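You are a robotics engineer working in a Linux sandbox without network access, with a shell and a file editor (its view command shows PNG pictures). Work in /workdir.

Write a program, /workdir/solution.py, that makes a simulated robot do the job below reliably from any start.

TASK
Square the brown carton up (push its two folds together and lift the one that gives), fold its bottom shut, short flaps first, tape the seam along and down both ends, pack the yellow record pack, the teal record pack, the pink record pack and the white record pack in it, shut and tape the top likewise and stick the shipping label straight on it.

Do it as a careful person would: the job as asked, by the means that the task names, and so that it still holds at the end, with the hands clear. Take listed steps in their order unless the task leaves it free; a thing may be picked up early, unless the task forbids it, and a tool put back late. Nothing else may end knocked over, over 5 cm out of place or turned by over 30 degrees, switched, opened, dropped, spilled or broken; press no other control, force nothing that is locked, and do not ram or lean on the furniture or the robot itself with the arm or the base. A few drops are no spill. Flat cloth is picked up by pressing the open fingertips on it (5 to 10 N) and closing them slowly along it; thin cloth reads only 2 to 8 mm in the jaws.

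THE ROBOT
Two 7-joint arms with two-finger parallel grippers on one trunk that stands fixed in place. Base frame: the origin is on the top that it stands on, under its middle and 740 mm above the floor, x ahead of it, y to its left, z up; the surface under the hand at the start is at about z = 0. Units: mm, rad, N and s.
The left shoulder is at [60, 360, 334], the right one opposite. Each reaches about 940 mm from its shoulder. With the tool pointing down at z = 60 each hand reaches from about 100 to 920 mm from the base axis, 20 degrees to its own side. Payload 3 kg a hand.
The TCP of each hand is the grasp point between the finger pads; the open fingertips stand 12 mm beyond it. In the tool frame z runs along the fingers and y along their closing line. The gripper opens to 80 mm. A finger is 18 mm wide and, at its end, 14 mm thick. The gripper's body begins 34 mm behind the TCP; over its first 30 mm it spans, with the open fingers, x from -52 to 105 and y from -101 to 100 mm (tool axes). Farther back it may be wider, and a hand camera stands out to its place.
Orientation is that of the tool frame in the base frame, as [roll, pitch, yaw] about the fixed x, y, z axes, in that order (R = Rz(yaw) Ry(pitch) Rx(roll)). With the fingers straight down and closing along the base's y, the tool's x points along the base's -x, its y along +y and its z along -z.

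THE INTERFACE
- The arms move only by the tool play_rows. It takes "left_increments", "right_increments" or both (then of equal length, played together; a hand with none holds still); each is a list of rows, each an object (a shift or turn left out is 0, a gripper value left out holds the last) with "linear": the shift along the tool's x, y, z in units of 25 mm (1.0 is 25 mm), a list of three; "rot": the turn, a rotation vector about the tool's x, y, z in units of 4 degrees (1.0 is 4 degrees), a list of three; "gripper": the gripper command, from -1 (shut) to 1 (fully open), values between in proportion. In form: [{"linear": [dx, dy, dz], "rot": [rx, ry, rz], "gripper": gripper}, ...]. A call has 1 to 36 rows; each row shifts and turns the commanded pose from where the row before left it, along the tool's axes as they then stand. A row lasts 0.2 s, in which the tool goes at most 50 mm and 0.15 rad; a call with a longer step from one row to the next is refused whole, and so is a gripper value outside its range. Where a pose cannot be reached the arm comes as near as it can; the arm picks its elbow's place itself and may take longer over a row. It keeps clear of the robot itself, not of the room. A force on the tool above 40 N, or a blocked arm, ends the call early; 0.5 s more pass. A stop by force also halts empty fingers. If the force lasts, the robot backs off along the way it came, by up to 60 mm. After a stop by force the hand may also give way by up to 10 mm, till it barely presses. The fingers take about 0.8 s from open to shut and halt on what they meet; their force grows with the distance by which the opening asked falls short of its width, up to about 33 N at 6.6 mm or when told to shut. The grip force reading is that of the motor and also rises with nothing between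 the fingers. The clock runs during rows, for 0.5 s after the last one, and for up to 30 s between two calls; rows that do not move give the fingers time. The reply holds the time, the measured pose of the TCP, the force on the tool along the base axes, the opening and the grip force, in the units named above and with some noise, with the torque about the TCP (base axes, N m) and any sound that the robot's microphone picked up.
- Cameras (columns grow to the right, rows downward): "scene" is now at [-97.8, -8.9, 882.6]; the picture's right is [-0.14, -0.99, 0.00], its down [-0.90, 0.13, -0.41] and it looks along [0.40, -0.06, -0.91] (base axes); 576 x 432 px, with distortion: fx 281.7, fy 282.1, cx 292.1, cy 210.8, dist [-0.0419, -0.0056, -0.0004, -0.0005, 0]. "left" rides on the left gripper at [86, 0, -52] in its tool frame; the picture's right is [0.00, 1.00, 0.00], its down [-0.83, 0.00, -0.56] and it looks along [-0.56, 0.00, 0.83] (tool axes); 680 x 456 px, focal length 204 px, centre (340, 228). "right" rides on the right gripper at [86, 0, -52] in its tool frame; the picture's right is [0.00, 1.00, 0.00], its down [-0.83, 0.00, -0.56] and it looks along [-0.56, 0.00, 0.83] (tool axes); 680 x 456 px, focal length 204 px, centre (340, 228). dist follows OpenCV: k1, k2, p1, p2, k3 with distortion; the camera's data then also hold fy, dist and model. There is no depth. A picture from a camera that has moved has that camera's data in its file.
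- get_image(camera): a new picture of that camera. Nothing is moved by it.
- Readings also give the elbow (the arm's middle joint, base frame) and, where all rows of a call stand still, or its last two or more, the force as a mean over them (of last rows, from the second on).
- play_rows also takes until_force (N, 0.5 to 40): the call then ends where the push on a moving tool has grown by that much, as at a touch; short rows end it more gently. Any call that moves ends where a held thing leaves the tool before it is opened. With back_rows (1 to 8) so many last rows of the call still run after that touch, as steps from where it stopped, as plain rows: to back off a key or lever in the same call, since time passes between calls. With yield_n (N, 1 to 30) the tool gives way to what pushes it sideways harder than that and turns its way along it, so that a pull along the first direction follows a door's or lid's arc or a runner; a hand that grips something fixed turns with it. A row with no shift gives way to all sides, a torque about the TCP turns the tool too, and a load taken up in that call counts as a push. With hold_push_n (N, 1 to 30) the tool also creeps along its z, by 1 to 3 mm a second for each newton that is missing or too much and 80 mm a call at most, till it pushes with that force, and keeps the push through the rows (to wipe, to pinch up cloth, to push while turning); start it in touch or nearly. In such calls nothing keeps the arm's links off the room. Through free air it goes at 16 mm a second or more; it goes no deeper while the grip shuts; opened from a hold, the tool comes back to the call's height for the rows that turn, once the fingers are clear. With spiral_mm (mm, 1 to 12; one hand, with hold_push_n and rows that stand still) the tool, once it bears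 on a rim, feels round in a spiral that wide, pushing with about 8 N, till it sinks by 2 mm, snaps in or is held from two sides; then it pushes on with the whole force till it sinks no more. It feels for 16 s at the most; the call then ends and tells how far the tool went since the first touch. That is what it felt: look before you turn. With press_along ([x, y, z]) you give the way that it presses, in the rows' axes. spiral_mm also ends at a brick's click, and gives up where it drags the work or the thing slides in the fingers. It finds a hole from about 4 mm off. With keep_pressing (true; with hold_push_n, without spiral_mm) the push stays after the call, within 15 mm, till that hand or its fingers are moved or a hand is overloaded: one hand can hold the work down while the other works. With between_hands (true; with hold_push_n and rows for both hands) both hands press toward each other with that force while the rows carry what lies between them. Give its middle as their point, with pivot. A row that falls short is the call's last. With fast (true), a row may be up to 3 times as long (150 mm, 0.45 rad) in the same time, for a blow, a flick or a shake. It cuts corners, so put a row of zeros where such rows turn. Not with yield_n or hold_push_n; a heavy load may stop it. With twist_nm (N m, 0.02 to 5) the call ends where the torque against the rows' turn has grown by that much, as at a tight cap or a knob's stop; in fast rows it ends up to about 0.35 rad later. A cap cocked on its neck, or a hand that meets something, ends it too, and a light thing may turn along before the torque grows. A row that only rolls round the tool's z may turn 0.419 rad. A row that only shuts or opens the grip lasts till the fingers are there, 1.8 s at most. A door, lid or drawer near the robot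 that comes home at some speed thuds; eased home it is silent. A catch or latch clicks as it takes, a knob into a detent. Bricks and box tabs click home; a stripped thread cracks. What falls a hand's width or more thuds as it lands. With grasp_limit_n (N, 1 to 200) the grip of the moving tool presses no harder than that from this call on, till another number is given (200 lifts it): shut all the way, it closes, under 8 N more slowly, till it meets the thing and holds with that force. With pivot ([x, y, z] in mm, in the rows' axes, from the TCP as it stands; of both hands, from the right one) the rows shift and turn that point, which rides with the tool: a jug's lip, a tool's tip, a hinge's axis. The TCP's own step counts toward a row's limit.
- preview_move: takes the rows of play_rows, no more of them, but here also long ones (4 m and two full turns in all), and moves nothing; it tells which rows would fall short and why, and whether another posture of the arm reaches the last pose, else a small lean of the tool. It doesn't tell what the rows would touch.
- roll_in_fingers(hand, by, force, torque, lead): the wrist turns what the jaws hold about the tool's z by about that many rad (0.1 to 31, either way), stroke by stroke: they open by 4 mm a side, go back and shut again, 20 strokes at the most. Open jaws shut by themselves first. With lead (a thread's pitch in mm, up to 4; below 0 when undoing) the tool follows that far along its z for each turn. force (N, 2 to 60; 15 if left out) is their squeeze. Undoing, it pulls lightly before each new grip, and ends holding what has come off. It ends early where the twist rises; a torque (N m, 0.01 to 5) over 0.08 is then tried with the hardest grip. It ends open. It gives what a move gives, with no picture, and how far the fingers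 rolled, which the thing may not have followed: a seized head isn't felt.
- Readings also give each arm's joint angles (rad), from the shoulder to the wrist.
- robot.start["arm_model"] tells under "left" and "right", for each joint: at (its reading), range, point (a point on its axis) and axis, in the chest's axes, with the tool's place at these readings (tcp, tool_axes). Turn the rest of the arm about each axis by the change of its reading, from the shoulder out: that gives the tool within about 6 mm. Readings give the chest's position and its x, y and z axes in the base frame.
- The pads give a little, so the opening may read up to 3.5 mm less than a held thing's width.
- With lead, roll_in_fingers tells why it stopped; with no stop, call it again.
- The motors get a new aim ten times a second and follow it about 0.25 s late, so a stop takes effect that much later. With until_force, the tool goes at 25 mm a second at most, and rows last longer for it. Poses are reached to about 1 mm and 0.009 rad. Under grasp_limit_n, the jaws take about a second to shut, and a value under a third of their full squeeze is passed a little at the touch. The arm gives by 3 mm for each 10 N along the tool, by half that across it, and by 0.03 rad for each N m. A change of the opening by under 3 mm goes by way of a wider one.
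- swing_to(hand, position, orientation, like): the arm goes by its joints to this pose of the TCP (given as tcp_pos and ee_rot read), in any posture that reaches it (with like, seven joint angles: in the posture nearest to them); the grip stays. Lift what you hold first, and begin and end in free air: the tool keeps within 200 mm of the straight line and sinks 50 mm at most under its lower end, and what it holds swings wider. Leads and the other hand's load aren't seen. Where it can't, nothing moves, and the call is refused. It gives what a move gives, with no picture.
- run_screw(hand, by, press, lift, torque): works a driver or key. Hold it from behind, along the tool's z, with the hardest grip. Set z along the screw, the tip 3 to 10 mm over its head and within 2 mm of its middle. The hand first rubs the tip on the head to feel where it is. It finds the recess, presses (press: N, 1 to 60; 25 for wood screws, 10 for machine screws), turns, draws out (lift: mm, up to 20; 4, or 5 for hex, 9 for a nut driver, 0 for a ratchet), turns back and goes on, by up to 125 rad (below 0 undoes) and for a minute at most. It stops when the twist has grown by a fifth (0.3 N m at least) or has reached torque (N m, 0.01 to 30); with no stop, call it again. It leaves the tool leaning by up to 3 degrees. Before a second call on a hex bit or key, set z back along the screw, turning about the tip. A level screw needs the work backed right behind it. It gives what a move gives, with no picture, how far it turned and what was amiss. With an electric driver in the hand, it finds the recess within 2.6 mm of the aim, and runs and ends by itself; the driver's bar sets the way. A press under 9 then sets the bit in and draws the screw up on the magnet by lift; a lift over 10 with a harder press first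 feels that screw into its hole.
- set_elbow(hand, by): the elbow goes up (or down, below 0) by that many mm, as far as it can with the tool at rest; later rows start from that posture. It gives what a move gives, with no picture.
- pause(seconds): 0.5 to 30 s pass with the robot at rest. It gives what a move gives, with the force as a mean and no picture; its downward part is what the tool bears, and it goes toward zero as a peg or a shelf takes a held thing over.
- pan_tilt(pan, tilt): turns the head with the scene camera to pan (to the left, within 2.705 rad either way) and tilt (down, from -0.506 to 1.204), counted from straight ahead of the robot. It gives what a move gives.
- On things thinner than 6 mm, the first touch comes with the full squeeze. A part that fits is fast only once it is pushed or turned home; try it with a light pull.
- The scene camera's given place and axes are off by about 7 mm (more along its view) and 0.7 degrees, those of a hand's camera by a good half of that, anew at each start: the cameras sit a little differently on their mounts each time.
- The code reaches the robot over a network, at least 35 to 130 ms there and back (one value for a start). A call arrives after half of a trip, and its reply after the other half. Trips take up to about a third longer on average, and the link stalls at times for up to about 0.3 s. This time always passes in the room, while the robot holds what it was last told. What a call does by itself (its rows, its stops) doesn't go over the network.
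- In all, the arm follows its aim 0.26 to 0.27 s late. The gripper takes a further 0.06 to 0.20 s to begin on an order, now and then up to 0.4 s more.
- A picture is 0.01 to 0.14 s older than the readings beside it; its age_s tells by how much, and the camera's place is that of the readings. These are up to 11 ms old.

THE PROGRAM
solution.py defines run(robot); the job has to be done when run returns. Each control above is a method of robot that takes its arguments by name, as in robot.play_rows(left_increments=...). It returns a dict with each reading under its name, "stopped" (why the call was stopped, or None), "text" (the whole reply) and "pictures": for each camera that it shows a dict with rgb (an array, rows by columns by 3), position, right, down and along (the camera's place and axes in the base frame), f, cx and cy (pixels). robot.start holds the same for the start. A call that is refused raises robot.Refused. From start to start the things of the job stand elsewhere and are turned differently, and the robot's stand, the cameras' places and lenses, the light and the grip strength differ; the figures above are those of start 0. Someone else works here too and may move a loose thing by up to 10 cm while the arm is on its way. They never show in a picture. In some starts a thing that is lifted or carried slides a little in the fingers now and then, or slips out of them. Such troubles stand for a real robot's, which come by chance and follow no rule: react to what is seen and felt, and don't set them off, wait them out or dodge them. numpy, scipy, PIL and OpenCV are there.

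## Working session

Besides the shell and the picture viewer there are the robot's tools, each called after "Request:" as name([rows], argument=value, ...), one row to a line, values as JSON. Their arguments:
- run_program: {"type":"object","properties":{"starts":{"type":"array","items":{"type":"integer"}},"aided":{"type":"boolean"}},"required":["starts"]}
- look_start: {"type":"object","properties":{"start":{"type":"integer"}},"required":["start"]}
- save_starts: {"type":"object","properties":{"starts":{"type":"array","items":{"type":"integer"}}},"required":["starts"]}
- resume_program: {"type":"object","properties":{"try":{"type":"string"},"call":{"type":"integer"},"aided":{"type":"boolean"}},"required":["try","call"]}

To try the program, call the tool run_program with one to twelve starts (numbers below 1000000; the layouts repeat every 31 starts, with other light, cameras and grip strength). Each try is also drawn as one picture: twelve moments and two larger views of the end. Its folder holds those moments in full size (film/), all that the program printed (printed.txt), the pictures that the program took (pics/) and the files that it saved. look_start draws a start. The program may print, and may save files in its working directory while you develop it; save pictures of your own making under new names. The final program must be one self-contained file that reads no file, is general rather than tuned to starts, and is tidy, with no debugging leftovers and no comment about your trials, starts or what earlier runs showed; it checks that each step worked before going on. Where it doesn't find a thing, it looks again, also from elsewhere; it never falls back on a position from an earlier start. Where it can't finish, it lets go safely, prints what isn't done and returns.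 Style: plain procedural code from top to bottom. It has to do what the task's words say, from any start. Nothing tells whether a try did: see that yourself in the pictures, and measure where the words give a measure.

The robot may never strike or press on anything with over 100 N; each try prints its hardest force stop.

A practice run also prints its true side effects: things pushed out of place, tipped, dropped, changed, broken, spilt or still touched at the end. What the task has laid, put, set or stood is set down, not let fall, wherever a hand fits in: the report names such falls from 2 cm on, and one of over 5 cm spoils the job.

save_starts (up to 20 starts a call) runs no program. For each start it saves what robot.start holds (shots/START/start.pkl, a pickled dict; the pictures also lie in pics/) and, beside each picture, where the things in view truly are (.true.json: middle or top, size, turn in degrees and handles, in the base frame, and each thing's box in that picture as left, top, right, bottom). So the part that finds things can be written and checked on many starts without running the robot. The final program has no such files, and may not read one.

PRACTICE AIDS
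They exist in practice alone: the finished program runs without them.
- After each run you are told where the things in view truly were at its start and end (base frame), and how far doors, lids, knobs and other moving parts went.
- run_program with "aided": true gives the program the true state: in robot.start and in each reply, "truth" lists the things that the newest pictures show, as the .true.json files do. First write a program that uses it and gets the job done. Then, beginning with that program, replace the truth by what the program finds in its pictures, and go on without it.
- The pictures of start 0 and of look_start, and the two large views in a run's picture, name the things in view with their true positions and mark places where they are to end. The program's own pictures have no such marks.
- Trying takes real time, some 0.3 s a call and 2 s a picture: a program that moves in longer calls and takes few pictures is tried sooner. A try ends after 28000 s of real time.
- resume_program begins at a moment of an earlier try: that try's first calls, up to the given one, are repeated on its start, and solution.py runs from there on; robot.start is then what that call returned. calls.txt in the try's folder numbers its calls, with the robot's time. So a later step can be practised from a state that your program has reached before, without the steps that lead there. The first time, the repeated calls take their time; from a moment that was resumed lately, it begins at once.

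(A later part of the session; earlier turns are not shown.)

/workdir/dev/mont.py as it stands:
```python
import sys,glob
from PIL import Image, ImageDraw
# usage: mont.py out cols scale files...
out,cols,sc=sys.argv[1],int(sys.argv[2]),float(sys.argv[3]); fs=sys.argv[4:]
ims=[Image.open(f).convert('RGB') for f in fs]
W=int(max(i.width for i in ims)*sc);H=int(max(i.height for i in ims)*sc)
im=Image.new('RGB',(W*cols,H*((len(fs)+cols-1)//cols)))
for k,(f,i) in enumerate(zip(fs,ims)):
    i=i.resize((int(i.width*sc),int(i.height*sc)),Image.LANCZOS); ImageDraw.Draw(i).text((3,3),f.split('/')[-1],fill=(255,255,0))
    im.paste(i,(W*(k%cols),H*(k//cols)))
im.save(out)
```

View /tmp/z.png

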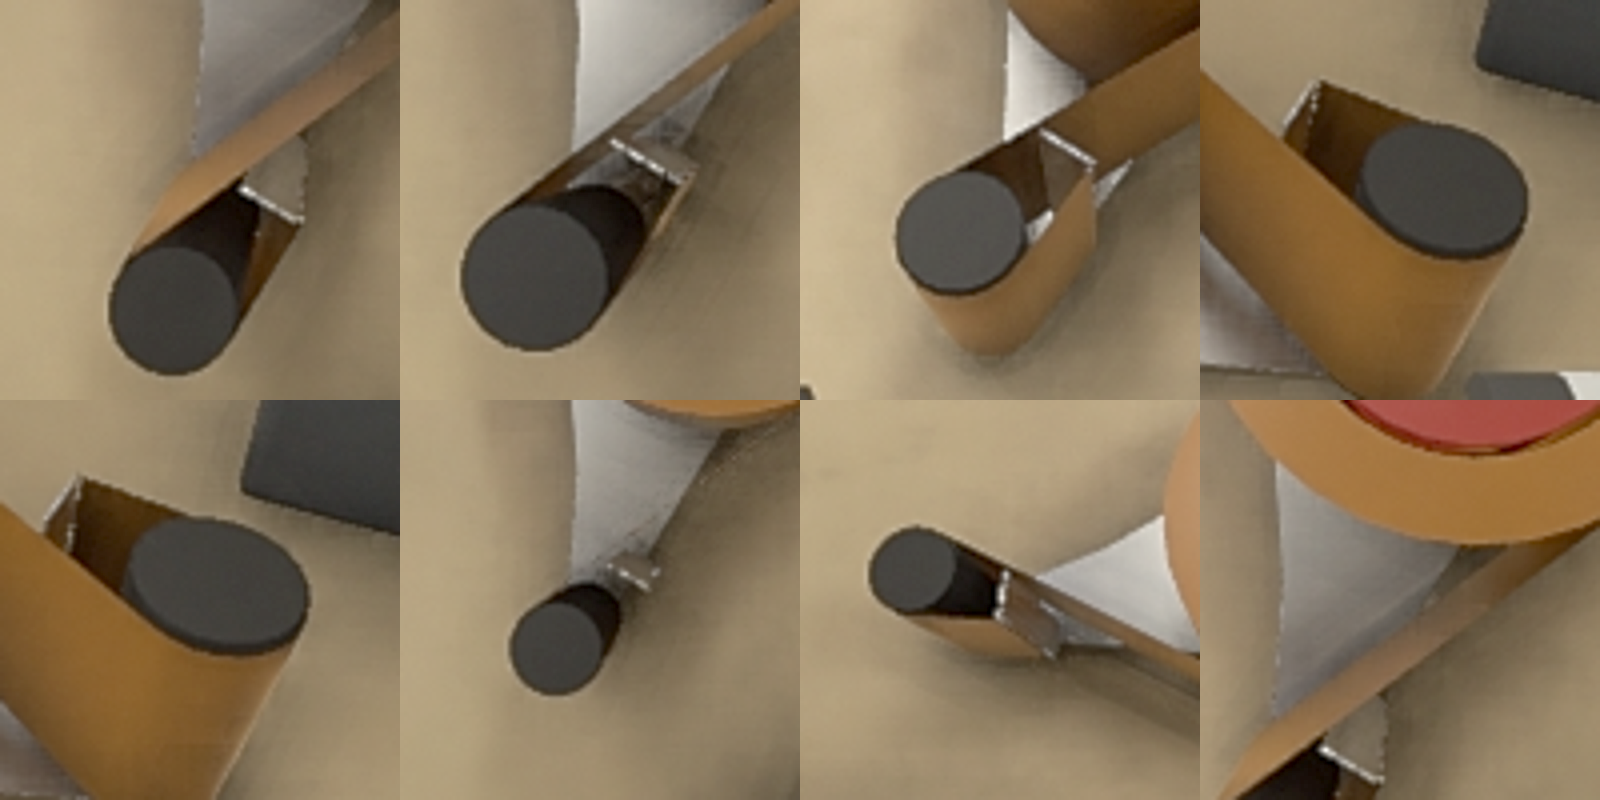

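View /tmp/m.png

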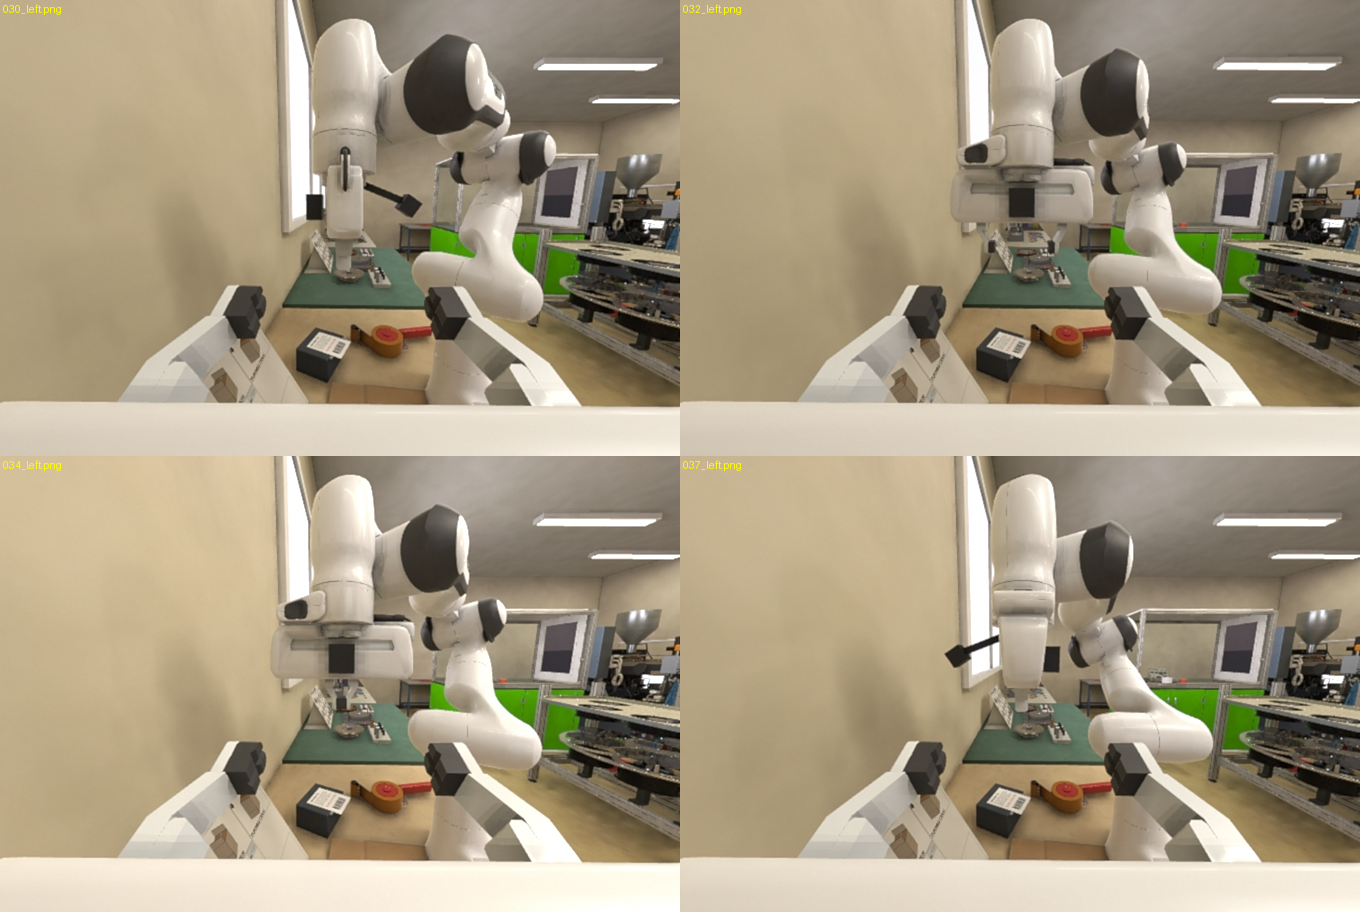

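```bash
cd /workdir/dev && cat > vis.py <<'EOF'
import json, numpy as np, cv2
def load(f):
    c = json.load(open(f.replace('.png', '.json')))
    for k in ('position','right','down','along'): c[k] = np.array(c[k])
    c['rgb'] = cv2.imread(f)[:, :, ::-1].copy(); return c
def project(c, P):
    d = np.asarray(P, float) - c['position']
    z = d @ c['along']; x = d @ c['right'] / z; y = d @ c['down'] / z
    if 'dist' in c:
        k1,k2,p1,p2,k3 = c['dist']; r2 = x*x+y*y; g = 1+k1*r2+k2*r2**2+k3*r2**3
        x, y = x*g+2*p1*x*y+p2*(r2+2*x*x), y*g+p1*(r2+2*y*y)+2*p2*x*y
    return np.stack([c['cx']+c['f']*x, c['cy']+c.get('fy',c['f'])*y], -1), z
def ortho(c, O, U, V, ur, vr, sc=2, grid=20):
    u = np.arange(ur[0], ur[1], 1/sc); v = np.arange(vr[1], vr[0], -1/sc)
    P = np.array(O,float) + u[None,:,None]*np.array(U,float) + v[:,None,None]*np.array(V,float)
    px, z = project(c, P); px[z<=0] = -10
    im = cv2.remap(c['rgb'], px[...,0].astype('f'), px[...,1].astype('f'), cv2.INTER_CUBIC)[:,:,::-1].copy()
    if grid:
        o = im.copy()
        for a in range(int(np.ceil(ur[0]/grid))*grid, ur[1], grid):
            x = int((a-ur[0])*sc); cv2.line(o,(x,0),(x,im.shape[0]),(255,255,0),1)
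        for a in range(int(np.ceil(vr[0]/grid))*grid, vr[1], grid):
            y = int((vr[1]-a)*sc); cv2.line(o,(0,y),(im.shape[1],y),(255,255,0),1)
        im = cv2.addWeighted(im,.75,o,.25,0)
        for a in range(int(np.ceil(ur[0]/grid))*grid, ur[1], grid): cv2.putText(im,str(a),(int((a-ur[0])*sc)+1,10),0,.35,(0,255,255))
        for a in range(int(np.ceil(vr[0]/grid))*grid, vr[1], grid): cv2.putText(im,str(a),(0,int((vr[1]-a)*sc)-1),0,.35,(0,255,255))
    return im
EOF
python3 -c "
from vis import *
a=np.radians(10);U=[np.cos(a),np.sin(a),0];V=[-np.sin(a),np.cos(a),0]
r='../runs/005_start0/pics/'
A=ortho(load(r+'003_right.png'),[154,-582,55],U,V,(-180,180),(-80,80),4)
B=ortho(load(r+'018_right.png'),[154,-582,40],U,V,(-180,180),(-80,40),4)
cv2.imwrite('/tmp/z.png',np.vstack([A,B]))
"
```

```text
(no output)
```

View /tmp/z.png

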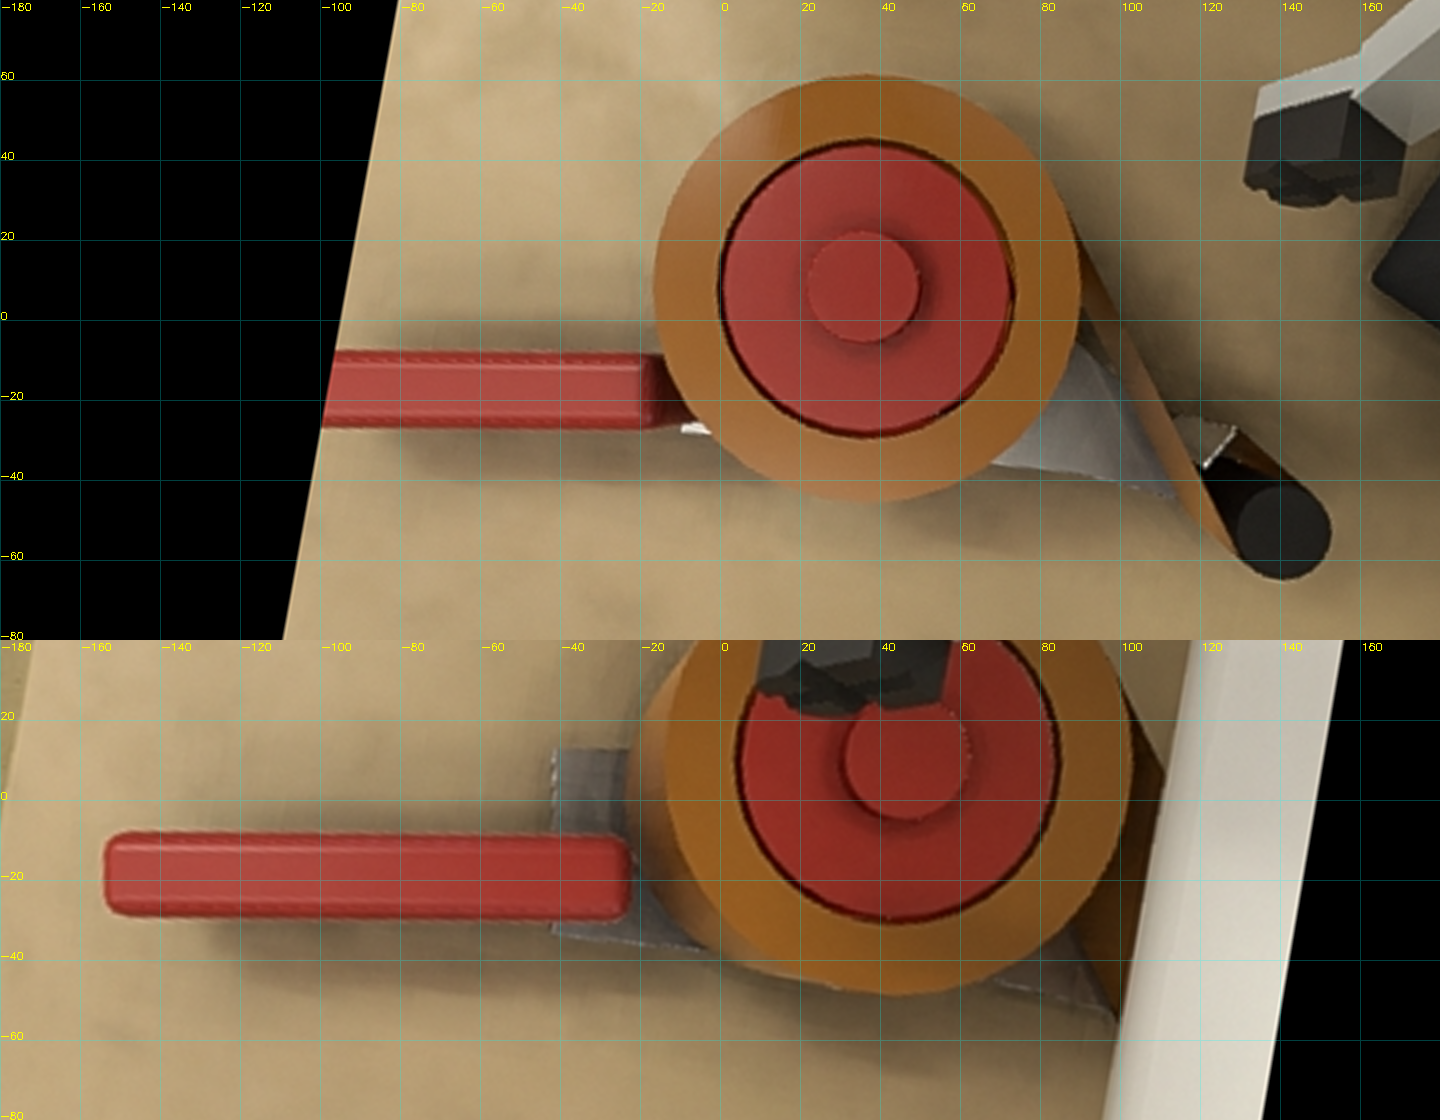

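```bash
cd /workdir/dev
cat > kin.py <<'EOF'
import numpy as np, pickle
from scipy.spatial.transform import Rotation as Rot
AM = pickle.load(open('/workdir/shots/0/start.pkl','rb'))['arm_model']
def rod(a, t):
    K = np.array([[0,-a[2],a[1]],[a[2],0,-a[0]],[-a[1],a[0],0]]); return np.eye(3)+np.sin(t)*K+(1-np.cos(t))*K@K
def fk0(h, q):
    m = AM[h]; R = np.eye(3); t = np.array([0,0,334.]); P=[];A=[]
    for i in range(7):
        a = np.array(m['axis'][i]); a/=np.linalg.norm(a); p = np.array(m['point'][i])
        P.append(R@p+t); A.append(R@a)
        Q = rod(a, q[i]-m['at'][i]); t = t + R@(p-Q@p); R = R@Q
    return R@np.array(m['tcp'])+t, R@np.array(m['tool_axes']).T, np.array(P), np.array(A)
if __name__=='__main__':
    np.set_printoptions(precision=3,suppress=True)
    for h in AM:
        for x in fk0(h,np.zeros(7)): print(x)
    print(fk0('right',[-0.766, 0.892, -0.435, 1.906, 0.583, 1.876, -0.075])[0], [259.5, -648.4, 42.3])
    print(fk0('right',[-0.187, 0.508, -0.244, 2.164, -0.274, 1.501, -0.342]))
EOF
python3 kin.py; cd ..; python3 -c "
import json,numpy as np,cv2
ims=[]
for s in range(26):
    th={}
    for c in ['scene','left','right']:
        for t in json.load(open(f'shots/{s}/pics/000_{c}.true.json'))['things']: th[t['name']]=t
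    im=np.full((230,340,3),255,np.uint8)
    def px(p): return np.stack([(380-p[...,1])/3,(630-p[...,0])/3],-1).round().astype(np.int32)
    def rect(c,sz,yaw,col):
        a=np.radians(yaw);u=np.array([np.cos(a),np.sin(a)]);v=np.array([-u[1],u[0]])
        P=np.array([c[:2]+u*sz[0]/2*i+v*sz[1]/2*j for i,j in((1,1),(1,-1),(-1,-1),(-1,1))]);cv2.polylines(im,[px(P)],True,col,1,cv2.LINE_AA)
    for n,t in th.items():
        if 'centre' in t and 'size' in t and 'carton' not in n: rect(np.array(t['centre']),t['size'],t['yaw'],(0,0,0))
    t=th.get('brown carton inside')
    if t:
        a=np.radians(t['yaw']);u=np.array([np.cos(a),np.sin(a)]);v=np.array([-u[1],u[0]]);c=np.array(t['top'][:2])+96.5*v+90*u
        print(s,c.round(),t['yaw'],th.get('shipping label',{}).get('centre'),th.get('shipping label',{}).get('yaw'));rect(c,(390,386),t['yaw'],(0,80,200))
    for y in(360,-360): cv2.circle(im,tuple(px(np.array([60,y])).tolist()),22,(200,0,0))
    cv2.circle(im,tuple(px(np.array([0,0])).tolist()),8,(200,0,0))
    cv2.putText(im,str(s),(3,15),0,.5,(0,0,255));cv2.rectangle(im,(0,0),(339,229),(0,0,0));ims.append(im)
ims+=[ims[0]*0]*4
cv2.imwrite('/tmp/m.png',np.vstack([np.hstack(ims[i*5:i*5+5]) for i in range(6)]))
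"
```

```text
[ -27.852  360.069 1240.999]
[[ 1. -0.  0.]
 [ 0.  1.  0.]
 [-0. -0.  1.]]
[[  60.     360.     334.   ]
 [  60.     360.     334.   ]
 [  60.071  360.023  650.005]
 [ 142.564  360.011  649.993]
 [  60.045  359.999 1033.994]
 [  60.045  359.999 1033.994]
 [ -27.857  360.059 1140.999]]
[[ 0.  0. -1.]
 [ 0.  1.  0.]
 [-0. -0. -1.]
 [ 0.  1. -0.]
 [-0. -0. -1.]
 [ 0.  1. -0.]
 [-0. -0. -1.]]
[ -27.962 -360.021 1240.971]
[[ 1. -0.  0.]
 [ 0.  1.  0.]
 [-0. -0.  1.]]
[[  60.    -360.     334.   ]
 [  60.    -360.     334.   ]
 [  60.034 -359.97   650.072]
 [ 142.509 -359.963  649.993]
 [  59.995 -360.041 1033.967]
 [  59.995 -360.041 1033.967]
 [ -27.967 -360.028 1140.971]]
[[ 0.  0.  1.]
 [-0.  1.  0.]
 [-0.  0.  1.]
 [-0.  1. -0.]
 [-0. -0.  1.]
 [-0.  1. -0.]
 [ 0.  0.  1.]]
[ 259.061 -648.585   41.921] [259.5, -648.4, 42.3]
(array([ 350.45 , -572.742,   98.966]), array([[-0.472, -0.012, -0.881],
       [-0.059,  0.998,  0.018],
       [ 0.88 ,  0.061, -0.472]]), array([[  60.   , -360.   ,  334.   ],
       [  60.   , -360.   ,  334.   ],
       [ 211.103, -388.551,  610.141],
       [ 276.07 , -421.116,  571.142],
       [ 493.43 , -551.943,  271.335],
       [ 493.43 , -551.943,  271.335],
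       [ 438.596, -574.541,  146.157]]), array([[ 0.   ,  0.   ,  1.   ],
       [ 0.186,  0.983,  0.   ],
       [ 0.478, -0.09 ,  0.874],
       [ 0.388,  0.914, -0.118],
       [ 0.386, -0.277, -0.88 ],
       [ 0.147,  0.96 , -0.238],
       [-0.881,  0.018, -0.472]]))
0 [ 198. -203.] -96.0 [386.0, -483.0, 75.0] -113.0
1 [ 205. -246.] -77.0 [374.0, -548.0, 75.0] -119.0
2 [ 188. -182.] -82.0 [289.0, -445.0, 75.0] -95.0
3 [ 232. -229.] -85.0 [295.0, -516.0, 75.0] -85.0
4 [ 212. -193.] -81.0 [279.0, -447.0, 75.0] -104.0
5 [ 244. -161.] -92.0 [262.0, -451.0, 75.0] -102.0
6 [ 241. -215.] -85.0 [395.0, -479.0, 75.0] -91.0
7 [ 164. -180.] -90.0 [274.0, -470.0, 75.0] -90.0
8 [ 184. -219.] -96.0 [381.0, -474.0, 75.0] -95.0
9 [ 232. -166.] -90.0 [391.0, -501.0, 75.0] -75.0
10 [ 231. -224.] -92.0 [391.0, -492.0, 75.0] -75.0
11 [ 212. -236.] -85.0 [271.0, -494.0, 75.0] -98.0
12 [ 214. -176.] -92.0 [290.0, -450.0, 75.0] -84.0
13 [ 186. -135.] -105.0 [415.0, -424.0, 75.0] -106.0
14 [ 186. -192.] -101.0 [359.0, -489.0, 75.0] -81.0
15 [ 168. -216.] -89.0 [372.0, -507.0, 75.0] -75.0
16 [ 183. -165.] -91.0 [259.0, -462.0, 75.0] -68.0
17 [ 206. -174.] -79.0 [373.0, -508.0, 75.0] -90.0
18 [ 193. -221.] -110.0 [362.0, -468.0, 75.0] -93.0
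19 [ 196. -164.] -93.0 [363.0, -510.0, 75.0] -93.0
20 [ 210. -203.] -91.0 [412.0, -483.0, 75.0] -109.0
21 [ 175. -234.] -97.0 [369.0, -536.0, 75.0] -109.0
22 [ 164. -239.] -97.0 [387.0, -526.0, 75.0] -99.0
23 [ 231. -260.] -92.0 [388.0, -561.0, 75.0] -70.0
24 [ 214. -180.] -90.0 [330.0, -435.0, 75.0] -88.0
25 [ 214. -180.] -90.0 [324.0, -470.0, 75.0] -90.0
```

View /tmp/m.png

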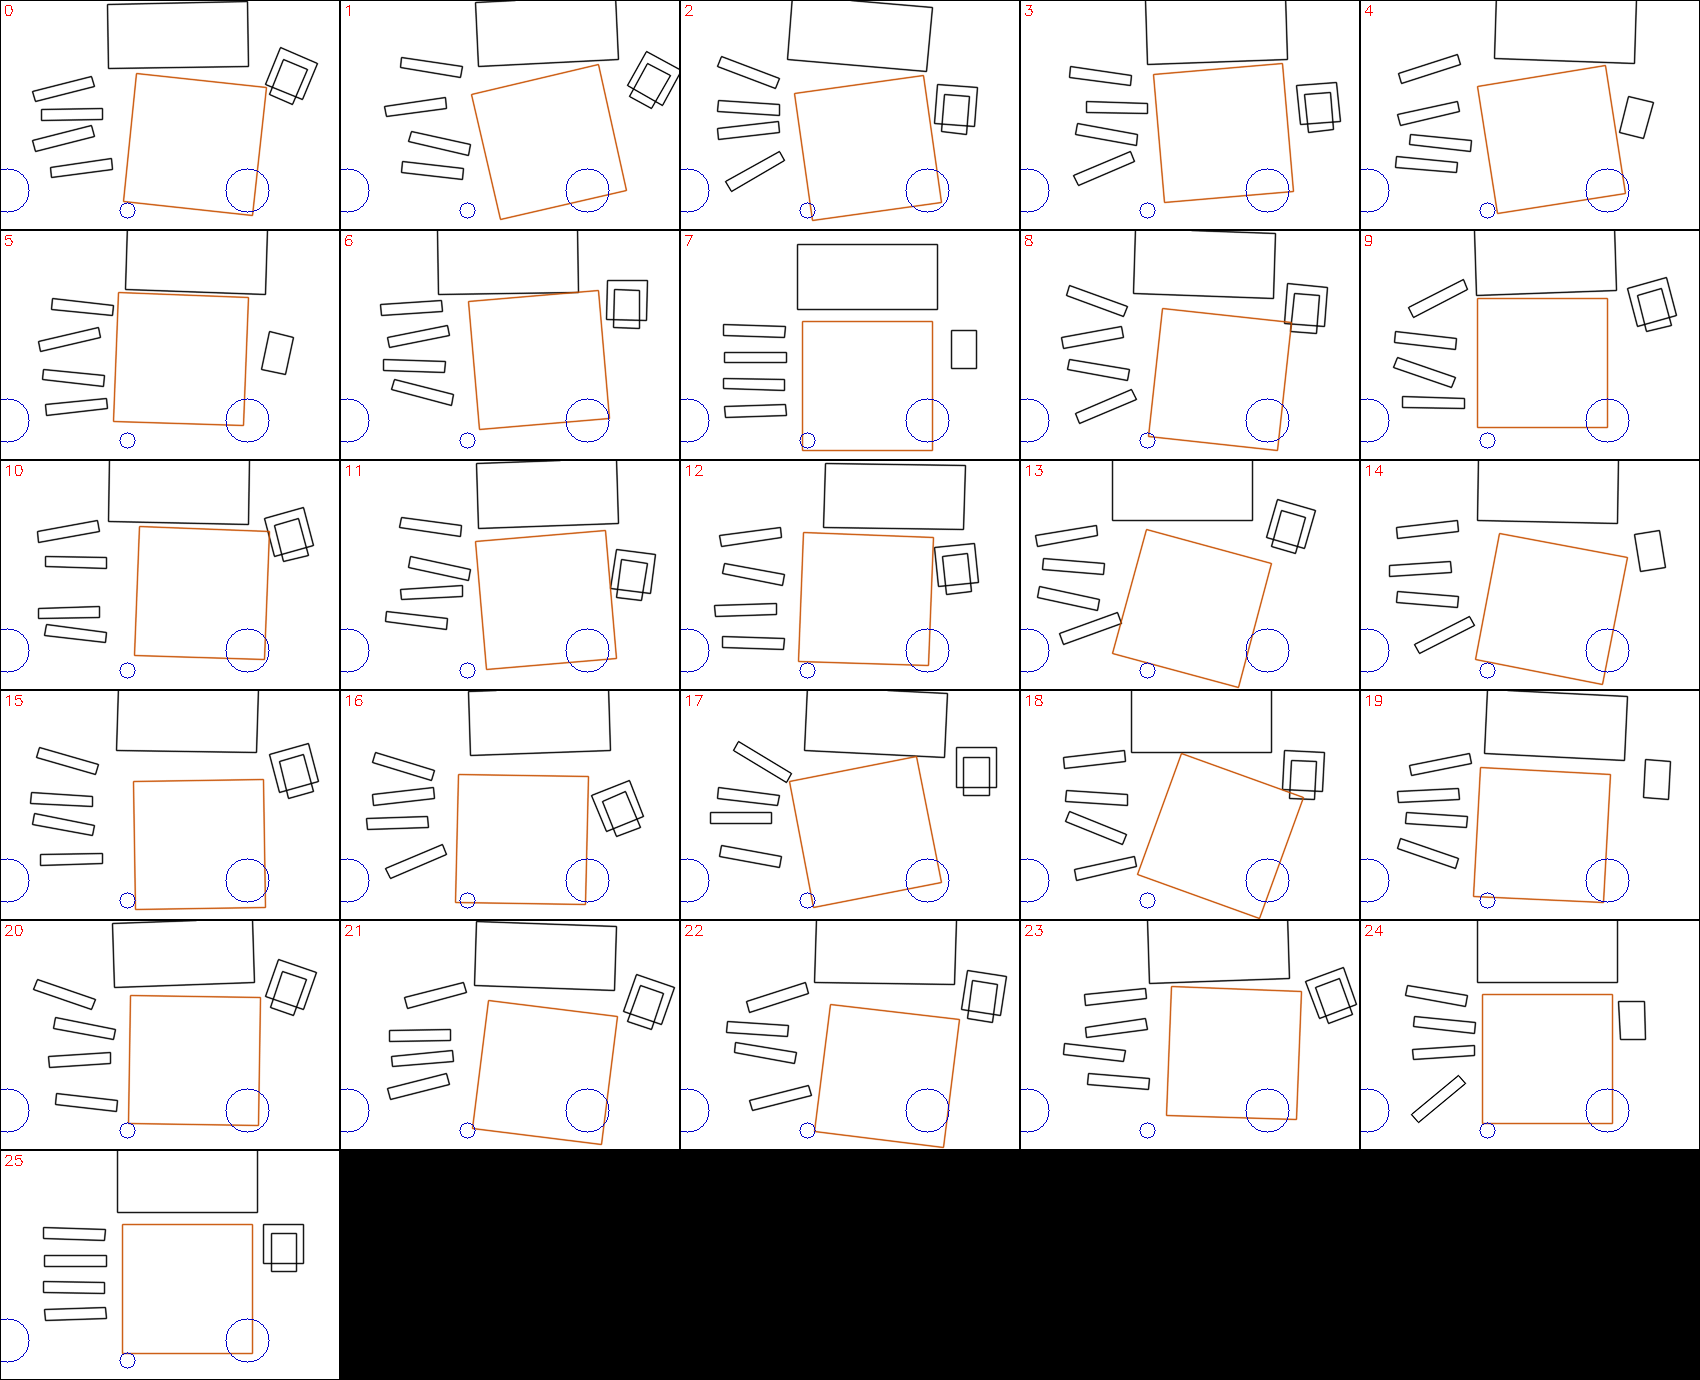

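```bash
cd /workdir/dev && cat > lib1.py <<'EOF'
import json, pickle
import numpy as np
import cv2
from scipy.spatial.transform import Rotation as Rot
np.set_printoptions(precision=1, suppress=True, linewidth=200)
L, R = 'left', 'right'
X, Y, Z = np.eye(3)
S = {}
def unit(v):
    v = np.asarray(v, float); return v / np.linalg.norm(v)
def rot(axis, deg): return Rot.from_rotvec(unit(axis) * np.radians(deg)).as_matrix()
def Rz(a): return rot(Z, a)
def Ry(a): return rot(Y, a)
def Rx(a): return rot(X, a)
def sin(a): return np.sin(np.radians(a))
def cos(a): return np.cos(np.radians(a))
def vec(*a): return np.array(a, float)
DOWN = np.diag([-1., 1., -1.])
def frame(z, x):
    z = unit(z); x = np.asarray(x, float); x = unit(x - z * (x @ z))
    return np.column_stack([x, np.cross(z, x), z])
def measured(h):
    r = S['r']
    return np.array(r[h + '_tcp_pos'], float), Rot.from_euler('xyz', r[h + '_ee_rot']).as_matrix()
def init(robot):
    S['robot'] = robot; S['n'] = 0; S['r'] = robot.start; S['truth'] = {}
    if 'time_s' not in robot.start: note(robot.pause(seconds=0.5))
    S['aim'] = {h: measured(h) for h in (L, R)}
    keep(robot.start)
def keep(r):
    S['fresh'] = {t['name']: t for t in r.get('truth', [])}
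    S['truth'].update(S['fresh'])
def note(r):
    S['r'] = r; S['n'] += 1; keep(r)
    return r
def aim(h): return S['aim'][h]
def force(h): return np.array(S['r'][h + '_ft_force'])
def width(h): return S['r'][h + '_width']
def joints(h): return np.array(S['r'][h + '_joint angles'])
def state():
    out = []
    for n, t in sorted(S['fresh'].items()):
        if n == 'brown carton' or 'gun' in n or 'inside' in n: out.append('%s %s y%s t%s' % (n.split()[-1], t.get('centre', t.get('top')), t.get('yaw'), t.get('tilt')))
        elif 'carton' in n: out.append('%s=%.0f' % (''.join(w[0] for w in n.split()[2:]).replace('tf','T').replace('bf','B'), t['now']))
    return ' '.join(out)
def show(tag='', hands=(L, R)):
    r = S['r']
    print('#%d %s t=%.1f' % (S['n'], tag, r['time_s']), state())
    for h in hands:
        p, Q = measured(h)
        print('   ', h[0], p, 'err', p - aim(h)[0], '%.1f' % np.degrees(Rot.from_matrix(Q.T @ aim(h)[1]).magnitude()), 'F', force(h), 'T', r[h + '_wrist_torque'], 'w', width(h), 'q', ' '.join('%.2f' % a for a in joints(h)))
def interp(a, b, n):
    (p0, R0), (p1, R1) = a, b
    rv = Rot.from_matrix(R0.T @ R1).as_rotvec()
    return [(p0 + (np.asarray(p1) - p0) * k / n, R0 @ Rot.from_rotvec(rv * k / n).as_matrix()) for k in range(1, n + 1)]
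def steps(a, b, v, w):
    return max(1, int(np.ceil(max(np.linalg.norm(np.asarray(b[0]) - a[0]) / v, Rot.from_matrix(a[1].T @ b[1]).magnitude() / w) - 1e-6)))
def to_rows(start, path, grip=None):
    rows = []; p0, R0 = start
    for p, Q in path:
        row = {'linear': (R0.T @ (p - p0) / 25).tolist(), 'rot': (np.degrees(Rot.from_matrix(R0.T @ Q).as_rotvec()) / 4).tolist()}
        if grip is not None: row['gripper'] = grip / 40 - 1
        rows.append(row); p0, R0 = p, Q
    return rows
def play(ways, grips={}, v=45, w=0.14, rest=0, **kw):
    """ways: {hand: [(p, R), ...]}"""
    paths = {h: [aim(h)] for h in ways}
    for k in range(len(next(iter(ways.values())))):
        n = max(steps(paths[h][-1], ways[h][k], v, w) for h in ways)
        for h in ways: paths[h] += interp(paths[h][-1], ways[h][k], n)
    for h in ways: paths[h] += [paths[h][-1]] * rest
    N = len(paths[h])
    for i in range(1, N, 36):
        args = {h + '_increments': to_rows(aim(h), paths[h][i:i + 36], grips.get(h)) for h in ways}
        r = note(S['robot'].play_rows(**args, **kw))
        extra = [k for k in r if k not in KNOWN and 'allow' not in k]
        if extra: print('  #%d' % S['n'], {k: r[k] for k in extra})
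        for h in ways: S['aim'][h] = paths[h][min(i + 35, N - 1)]
        if r['stopped']:
            print('  #%d STOP' % S['n'], r['stopped'])
            for h in ways: S['aim'][h] = measured(h)
            return False
        for h in ways:
            if np.linalg.norm(measured(h)[0] - aim(h)[0]) > 12 or Rot.from_matrix(measured(h)[1].T @ aim(h)[1]).magnitude() > 0.12:
                print('  #%d SHORT' % S['n'], h, measured(h)[0], aim(h)[0])
                S['aim'][h] = measured(h); return False
    return True
KNOWN = ['stopped', 'text', 'time_s', 'chest position', 'chest axes', 'head pan, tilt', 'truth', 'pictures'] + [h + k for h in (L, R) for k in ('_tcp_pos', '_ee_rot', '_ft_force', '_wrist_torque', '_width', '_grasp_force', '_joint angles', '_elbow')]
def go(h, p=None, Q=None, grip=None, **kw):
    a = aim(h)
    return play({h: [(a[0] if p is None else np.asarray(p, float), a[1] if Q is None else Q)]}, {h: grip}, **kw)
def shift(h, d, **kw): return go(h, aim(h)[0] + np.asarray(d, float), **kw)
def swing(h, p, Q, like=None):
    kw = {} if like is None else {'like': [float(a) for a in like]}
    r = note(S['robot'].swing_to(hand=h, position=[float(a) for a in p], orientation=Rot.from_matrix(Q).as_euler('xyz').tolist(), **kw))
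    S['aim'][h] = (np.asarray(p, float), Q)
    if r['stopped']: print('  swing STOP', r['stopped']); S['aim'][h] = measured(h)
def pause(s): note(S['robot'].pause(seconds=s))
def look(c):
    S['n'] += 1
    r = S['robot'].get_image(camera=c); keep(r)
    return r['pictures'][c]
def cam_pose(eye, target, up):
    al = unit(np.asarray(target, float) - eye); dn = -np.asarray(up, float); dn = unit(dn - al * (dn @ al))
    x = -0.826 * dn - 0.563 * al; z = -0.563 * dn + 0.826 * al
    Q = frame(z, x)
    return np.asarray(eye, float) - Q @ np.array([86, 0, -52.]), Q
def true_flat():
    t = S['truth']['brown carton inside']; u = Rz(t['yaw']) @ X; v = np.cross(Z, u)
    return vec(*t['top'][:2], 0) + 96.5 * v - 105 * u, u, v
EOF
cat > e3.py <<'EOF'
def run(robot):
    init(robot)
    A, u, v = true_flat()
    print(A, u, v)
    QL = frame(-Z, u); QR = frame(-Z - 0.15 * u, u)
    off = 55 * v
    play({L: [(A - 20 * u + off + 300 * Z, QL)], R: [(A + 410 * u + off + 50 * v + 300 * Z, QR)]}); show()
    play({L: [(A - 20 * u + off + 40 * Z, QL)], R: [(A + 412 * u + off + 40 * Z, QR)]}); show()
    look('scene'); look(L); look(R); show()
    shift(L, -40 * Z, until_force=4); show()
    shift(R, -40 * Z, until_force=4); show()
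    look(L); look(R)
EOF
cat lib1.py e3.py > ../solution.py
```

```text
(no output)
```

Request:
run_program(starts=[6], aided=true)

```text
start 6: the program ran to its end; ended at 9 s after 9 calls; force stops 1, the hardest at 59 N; side effects: ds label feed is still touched; picture: runs/006_start6/film.png
truly, at the start (base frame, mm): yellow record pack middle [145.0, 133.0, 92.0], turned -105.0 degrees; brown carton inside top [137.0, -134.0, 94.0], turned -85.0 degrees; teal record pack middle [223.0, 159.0, 92.0], turned -92.0 degrees; pink record pack middle [312.0, 145.0, 92.0], turned -79.0 degrees; white record pack middle [398.0, 167.0, 92.0], turned -86.0 degrees; shipping label middle [395.0, -479.0, 75.0], turned -91.0 degrees; label feeder middle [421.0, -480.0, 38.0], turned -91.0 degrees; leaflet middle [538.0, -122.0, 133.0], turned -89.0 degrees; brown carton back top flap middle [398.0, -291.0, 12.0], turned to -0.0 degrees (shut 90.0, open 0.0); brown carton left top flap middle [377.0, -98.0, 9.0], turned to 0.0 degrees (shut 90.0, open 0.0); brown carton front top flap middle [382.0, -112.0, 2.0], turned to 0.0 degrees (shut 90.0, open 0.0)
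truly, at the end (base frame, mm): yellow record pack middle [145.0, 133.0, 92.0], turned -105.0 degrees; brown carton inside top [137.0, -134.0, 94.0], turned -85.0 degrees; teal record pack middle [223.0, 159.0, 92.0], turned -92.0 degrees; pink record pack middle [312.0, 145.0, 92.0], turned -79.0 degrees; white record pack middle [398.0, 167.0, 92.0], turned -86.0 degrees; shipping label middle [395.0, -479.0, 75.0], turned -91.0 degrees; label feeder middle [421.0, -480.0, 38.0], turned -91.0 degrees; brown carton left wall middle [233.0, -110.0, 9.0], turned to 2.0 degrees (shut 90.0, open 0.0); brown carton left top flap middle [377.0, -98.0, 9.0], turned to 0.0 degrees (shut 90.0, open 0.0); brown carton right wall middle [251.0, -320.0, 5.0], turned to 2.0 degrees (shut 90.0, open 0.0); brown carton back wall middle [250.0, -305.0, 12.0], turned to 178.0 degrees (shut 90.0, open 0.0); brown carton front top flap middle [382.0, -112.0, 2.0], turned to 0.0 degrees (shut 90.0, open 0.0); brown carton back top flap middle [398.0, -291.0, 12.0], turned to -0.0 degrees (shut 90.0, open 0.0); brown carton left bottom flap middle [88.0, -123.0, 9.0], turned to 0.0 degrees (shut 90.0, open 0.0); red tape gun middle [148.0, -583.0, 29.0], turned -19.0 degrees; brown carton front bottom flap middle [86.0, -139.0, 2.0], turned to 0.0 degrees (shut 90.0, open 0.0)
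truly, parts that move: brown carton back top flap turns from 90 (shut) to 0 (open) degrees: -0 at the start, -0 to -0 on the way, -0 at the end; brown carton left top flap turns from 90 (shut) to 0 (open) degrees: 0 at the start, 0 to 0 on the way, 0 at the end; brown carton front top flap turns from 90 (shut) to 0 (open) degrees: 0 at the start, 0 to 0 on the way, 0 at the end; brown carton left wall turns from 90 (shut) to 0 (open) degrees: 2 at the start, 2 to 2 on the way, 2 at the end; brown carton back wall turns from 90 (shut) to 0 (open) degrees: 178 at the start, 178 to 178 on the way, 178 at the end; brown carton left bottom flap turns from 90 (shut) to 0 (open) degrees: 0 at the start, 0 to 0 on the way, 0 at the end; brown carton front bottom flap turns from 90 (shut) to 0 (open) degrees: 0 at the start, 0 to 0 on the way, 0 at the end; brown carton back bottom flap turns from 90 (shut) to 0 (open) degrees: 0 at the start, 0 to 0 on the way, 0 at the end
 T [0.0, 0.02, 0.02] w 79.8 q 0.09 -0.75 -0.35 2.79 -0.10 1.11 -1.78
  #2 {'stops so far': '1, the hardest at 59 N', 'stopped in row 6 (right hand)': 'the force on the tool passed its limit at 59 N (the readings are from after the stop); the commanded pose is now the measured one'}
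  #2 STOP stopped in row 6 (right hand): the force on the tool passed its limit at 59 N (the readings are from after the stop); the commanded pose is now the measured one
#2  t=6.1 bB=0 bT=-0 bw=178 fB=0 fT=0 inside [137.0, -134.0, 94.0] y-85.0 tNone lB=0 lT=0 lw=2 gun [148.0, -583.0, 29.0] y-19.0 t0
    l [278.5   5.8  83. ] err [0. 0. 0.] 0.0 F [ 0.4  0.1 -0.9] T [-0.03, 0.01, -0.02] w 80.1 q -0.65 -0.83 1.85 2.55 1.27 0.83 1.83
    r [ 324.8 -425.2   88.7] err [0. 0. 0.] 0.0 F [0.5 0.2 0.7] T [-0.03, 0.03, -0.01] w 79.8 q -0.82 -0.16 0.70 3.03 0.79 0.36 -2.54
#5  t=6.1 bT=-0 bw=178 fT=0 inside [137.0, -134.0, 94.0] y-85.0 tNone lB=0 lT=0 lw=2 rB=-0 rw=2 gun [148.0, -583.0, 29.0] y-19.0 t0
    l [278.5   5.8  83. ] err [0. 0. 0.] 0.0 F [ 0.4  0.1 -0.9] T [-0.03, 0.01, -0.02] w 80.1 q -0.65 -0.83 1.85 2.55 1.27 0.83 1.83
    r [ 324.8 -425.2   88.7] err [0. 0. 0.] 0.0 F [0.5 0.2 0.7] T [-0.03, 0.03, -0.01] w 79.8 q -0.82 -0.16 0.70 3.03 0.79 0.36 -2.54
  #6 {'stops so far': '1, the hardest at 59 N'}
#6  t=8.4 bT=-0 bw=178 fB=0 fT=0 inside [137.0, -134.0, 94.0] y-85.0 tNone lB=0 lT=0 lw=2 rw=2 gun [148.0, -583.0, 29.0] y-19.0 t0
    l [277.7   4.1  42. ] err [-0.8 -1.7 -1. ] 0.1 F [ 0.9 -0.4  0.2] T [-0.01, 0.02, -0.01] w 80.1 q -0.81 -0.79 2.05 2.51 1.33 0.71 1.80
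    r [ 324.7 -424.8   88.4] err [-0.1  0.4 -0.3] 0.3 F [0.4 0.  1.9] T [-0.01, -0.08, 0.0] w 79.8 q -0.82 -0.16 0.70 3.03 0.78 0.36 -2.53
  #7 {'stops so far': '1, the hardest at 59 N', 'stopped in row 1 (right hand)': "the force on the tool changed by as much as was asked; the commanded pose now lies on the row's line, as far along as the tool got"}
  #7 STOP stopped in row 1 (right hand): the force on the tool changed by as much as was asked; the commanded pose now lies on the row's line, as far along as the tool got
#7  t=9.3 bT=-0 bw=178 fB=0 fT=0 inside [137.0, -134.0, 94.0] y-85.0 tNone lB=0 lT=0 lw=2 rw=2 gun [148.0, -583.0, 29.0] y-19.0 t0
    l [277.6   4.2  42.1] err [-0.9 -1.6 -0.9] 0.1 F [-0.2  0.4  0.3] T [-0.02, 0.0, -0.01] w 80.1 q -0.81 -0.79 2.05 2.51 1.33 0.71 1.79
    r [ 324.9 -424.9   88.4] err [0. 0. 0.] 0.0 F [-0.2  0.   0.4] T [-0.01, 0.0, -0.03] w 79.8 q -0.81 -0.16 0.70 3.03 0.78 0.36 -2.54
```

```bash
cd /workdir/runs/006*; cat printed.txt; python3 ../../dev/mont.py /tmp/m.png 3 0.8 $(ls pics/*.png | tail -n +4 | sed '2,3d')
```

```text
[224. -21.   0.] [ 0.1 -1.   0. ] [ 1.   0.1 -0. ]
#1  t=3.2 bT=-0 bw=178 fB=0 fT=0 inside [137.0, -134.0, 94.0] y-85.0 tNone lB=0 lT=0 lw=2 gun [148.0, -583.0, 29.0] y-19.0 t0
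    l [277.7   4.  298.2] err [ 0.7  0.3 -1.8] 0.2 F [-0.2  0.5  0. ] T [0.02, 0.0, 0.02] w 80.1 q -0.20 -0.84 1.10 2.48 0.78 1.24 2.07
    r [ 363.5 -419.7  300.8] err [-0.8  0.6  0.8] 0.1 F [ 0.1 -0.7 -0.5] T [0.0, 0.02, 0.02] w 79.8 q 0.09 -0.75 -0.35 2.79 -0.10 1.11 -1.78
  #2 {'stops so far': '1, the hardest at 59 N', 'stopped in row 6 (right hand)': 'the force on the tool passed its limit at 59 N (the readings are from after the stop); the commanded pose is now the measured one'}
  #2 STOP stopped in row 6 (right hand): the force on the tool passed its limit at 59 N (the readings are from after the stop); the commanded pose is now the measured one
#2  t=6.1 bB=0 bT=-0 bw=178 fB=0 fT=0 inside [137.0, -134.0, 94.0] y-85.0 tNone lB=0 lT=0 lw=2 gun [148.0, -583.0, 29.0] y-19.0 t0
    l [278.5   5.8  83. ] err [0. 0. 0.] 0.0 F [ 0.4  0.1 -0.9] T [-0.03, 0.01, -0.02] w 80.1 q -0.65 -0.83 1.85 2.55 1.27 0.83 1.83
    r [ 324.8 -425.2   88.7] err [0. 0. 0.] 0.0 F [0.5 0.2 0.7] T [-0.03, 0.03, -0.01] w 79.8 q -0.82 -0.16 0.70 3.03 0.79 0.36 -2.54
#5  t=6.1 bT=-0 bw=178 fT=0 inside [137.0, -134.0, 94.0] y-85.0 tNone lB=0 lT=0 lw=2 rB=-0 rw=2 gun [148.0, -583.0, 29.0] y-19.0 t0
    l [278.5   5.8  83. ] err [0. 0. 0.] 0.0 F [ 0.4  0.1 -0.9] T [-0.03, 0.01, -0.02] w 80.1 q -0.65 -0.83 1.85 2.55 1.27 0.83 1.83
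    r [ 324.8 -425.2   88.7] err [0. 0. 0.] 0.0 F [0.5 0.2 0.7] T [-0.03, 0.03, -0.01] w 79.8 q -0.82 -0.16 0.70 3.03 0.79 0.36 -2.54
  #6 {'stops so far': '1, the hardest at 59 N'}
#6  t=8.4 bT=-0 bw=178 fB=0 fT=0 inside [137.0, -134.0, 94.0] y-85.0 tNone lB=0 lT=0 lw=2 rw=2 gun [148.0, -583.0, 29.0] y-19.0 t0
    l [277.7   4.1  42. ] err [-0.8 -1.7 -1. ] 0.1 F [ 0.9 -0.4  0.2] T [-0.01, 0.02, -0.01] w 80.1 q -0.81 -0.79 2.05 2.51 1.33 0.71 1.80
    r [ 324.7 -424.8   88.4] err [-0.1  0.4 -0.3] 0.3 F [0.4 0.  1.9] T [-0.01, -0.08, 0.0] w 79.8 q -0.82 -0.16 0.70 3.03 0.78 0.36 -2.53
  #7 {'stops so far': '1, the hardest at 59 N', 'stopped in row 1 (right hand)': "the force on the tool changed by as much as was asked; the commanded pose now lies on the row's line, as far along as the tool got"}
  #7 STOP stopped in row 1 (right hand): the force on the tool changed by as much as was asked; the commanded pose now lies on the row's line, as far along as the tool got
#7  t=9.3 bT=-0 bw=178 fB=0 fT=0 inside [137.0, -134.0, 94.0] y-85.0 tNone lB=0 lT=0 lw=2 rw=2 gun [148.0, -583.0, 29.0] y-19.0 t0
    l [277.6   4.2  42.1] err [-0.9 -1.6 -0.9] 0.1 F [-0.2  0.4  0.3] T [-0.02, 0.0, -0.01] w 80.1 q -0.81 -0.79 2.05 2.51 1.33 0.71 1.79
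    r [ 324.9 -424.9   88.4] err [0. 0. 0.] 0.0 F [-0.2  0.   0.4] T [-0.01, 0.0, -0.03] w 79.8 q -0.81 -0.16 0.70 3.03 0.78 0.36 -2.54
```

View /tmp/m.png

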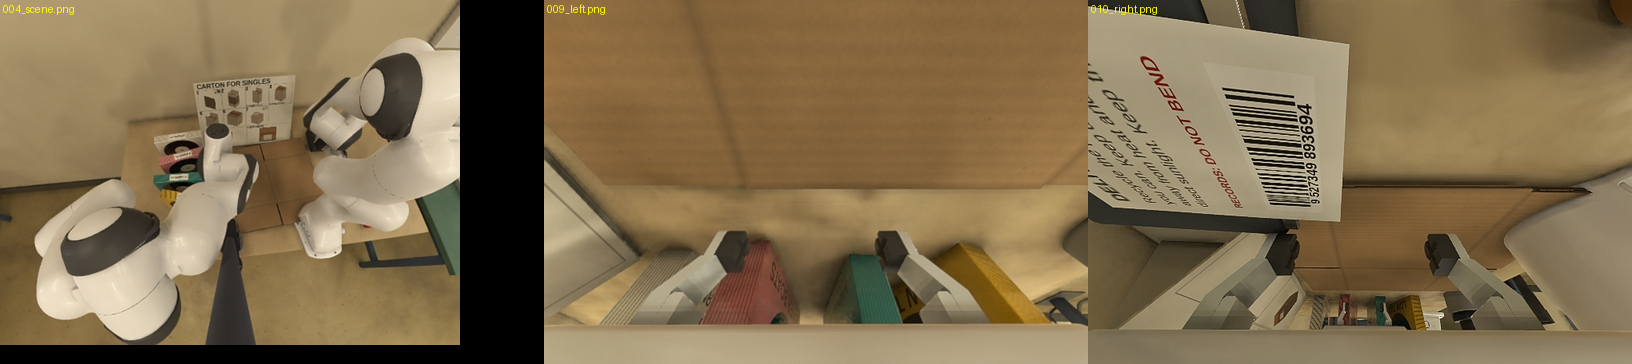

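```bash
cd /workdir/dev && python3 -c "
from vis import *
r='../runs/005_start0/pics/'
A=ortho(load(r+'030_left.png'),[348.5,-196.1,445.3],[-1,0,0],[0,0,1],(-80,130),(-30,270),2.5)
B=ortho(load(r+'032_left.png'),[351.3,-202.2,451.9],[-1,0,0],[0,0,1],(-120,120),(-30,270),2.5)
C=ortho(load(r+'034_left.png'),[351.3,-202.2,451.9],[-1,0,0],[0,0,1],(-60,60),(-30,270),2.5)
cv2.imwrite('/tmp/z.png',np.hstack([A,B,C]))
"
```

```text
(no output)
```

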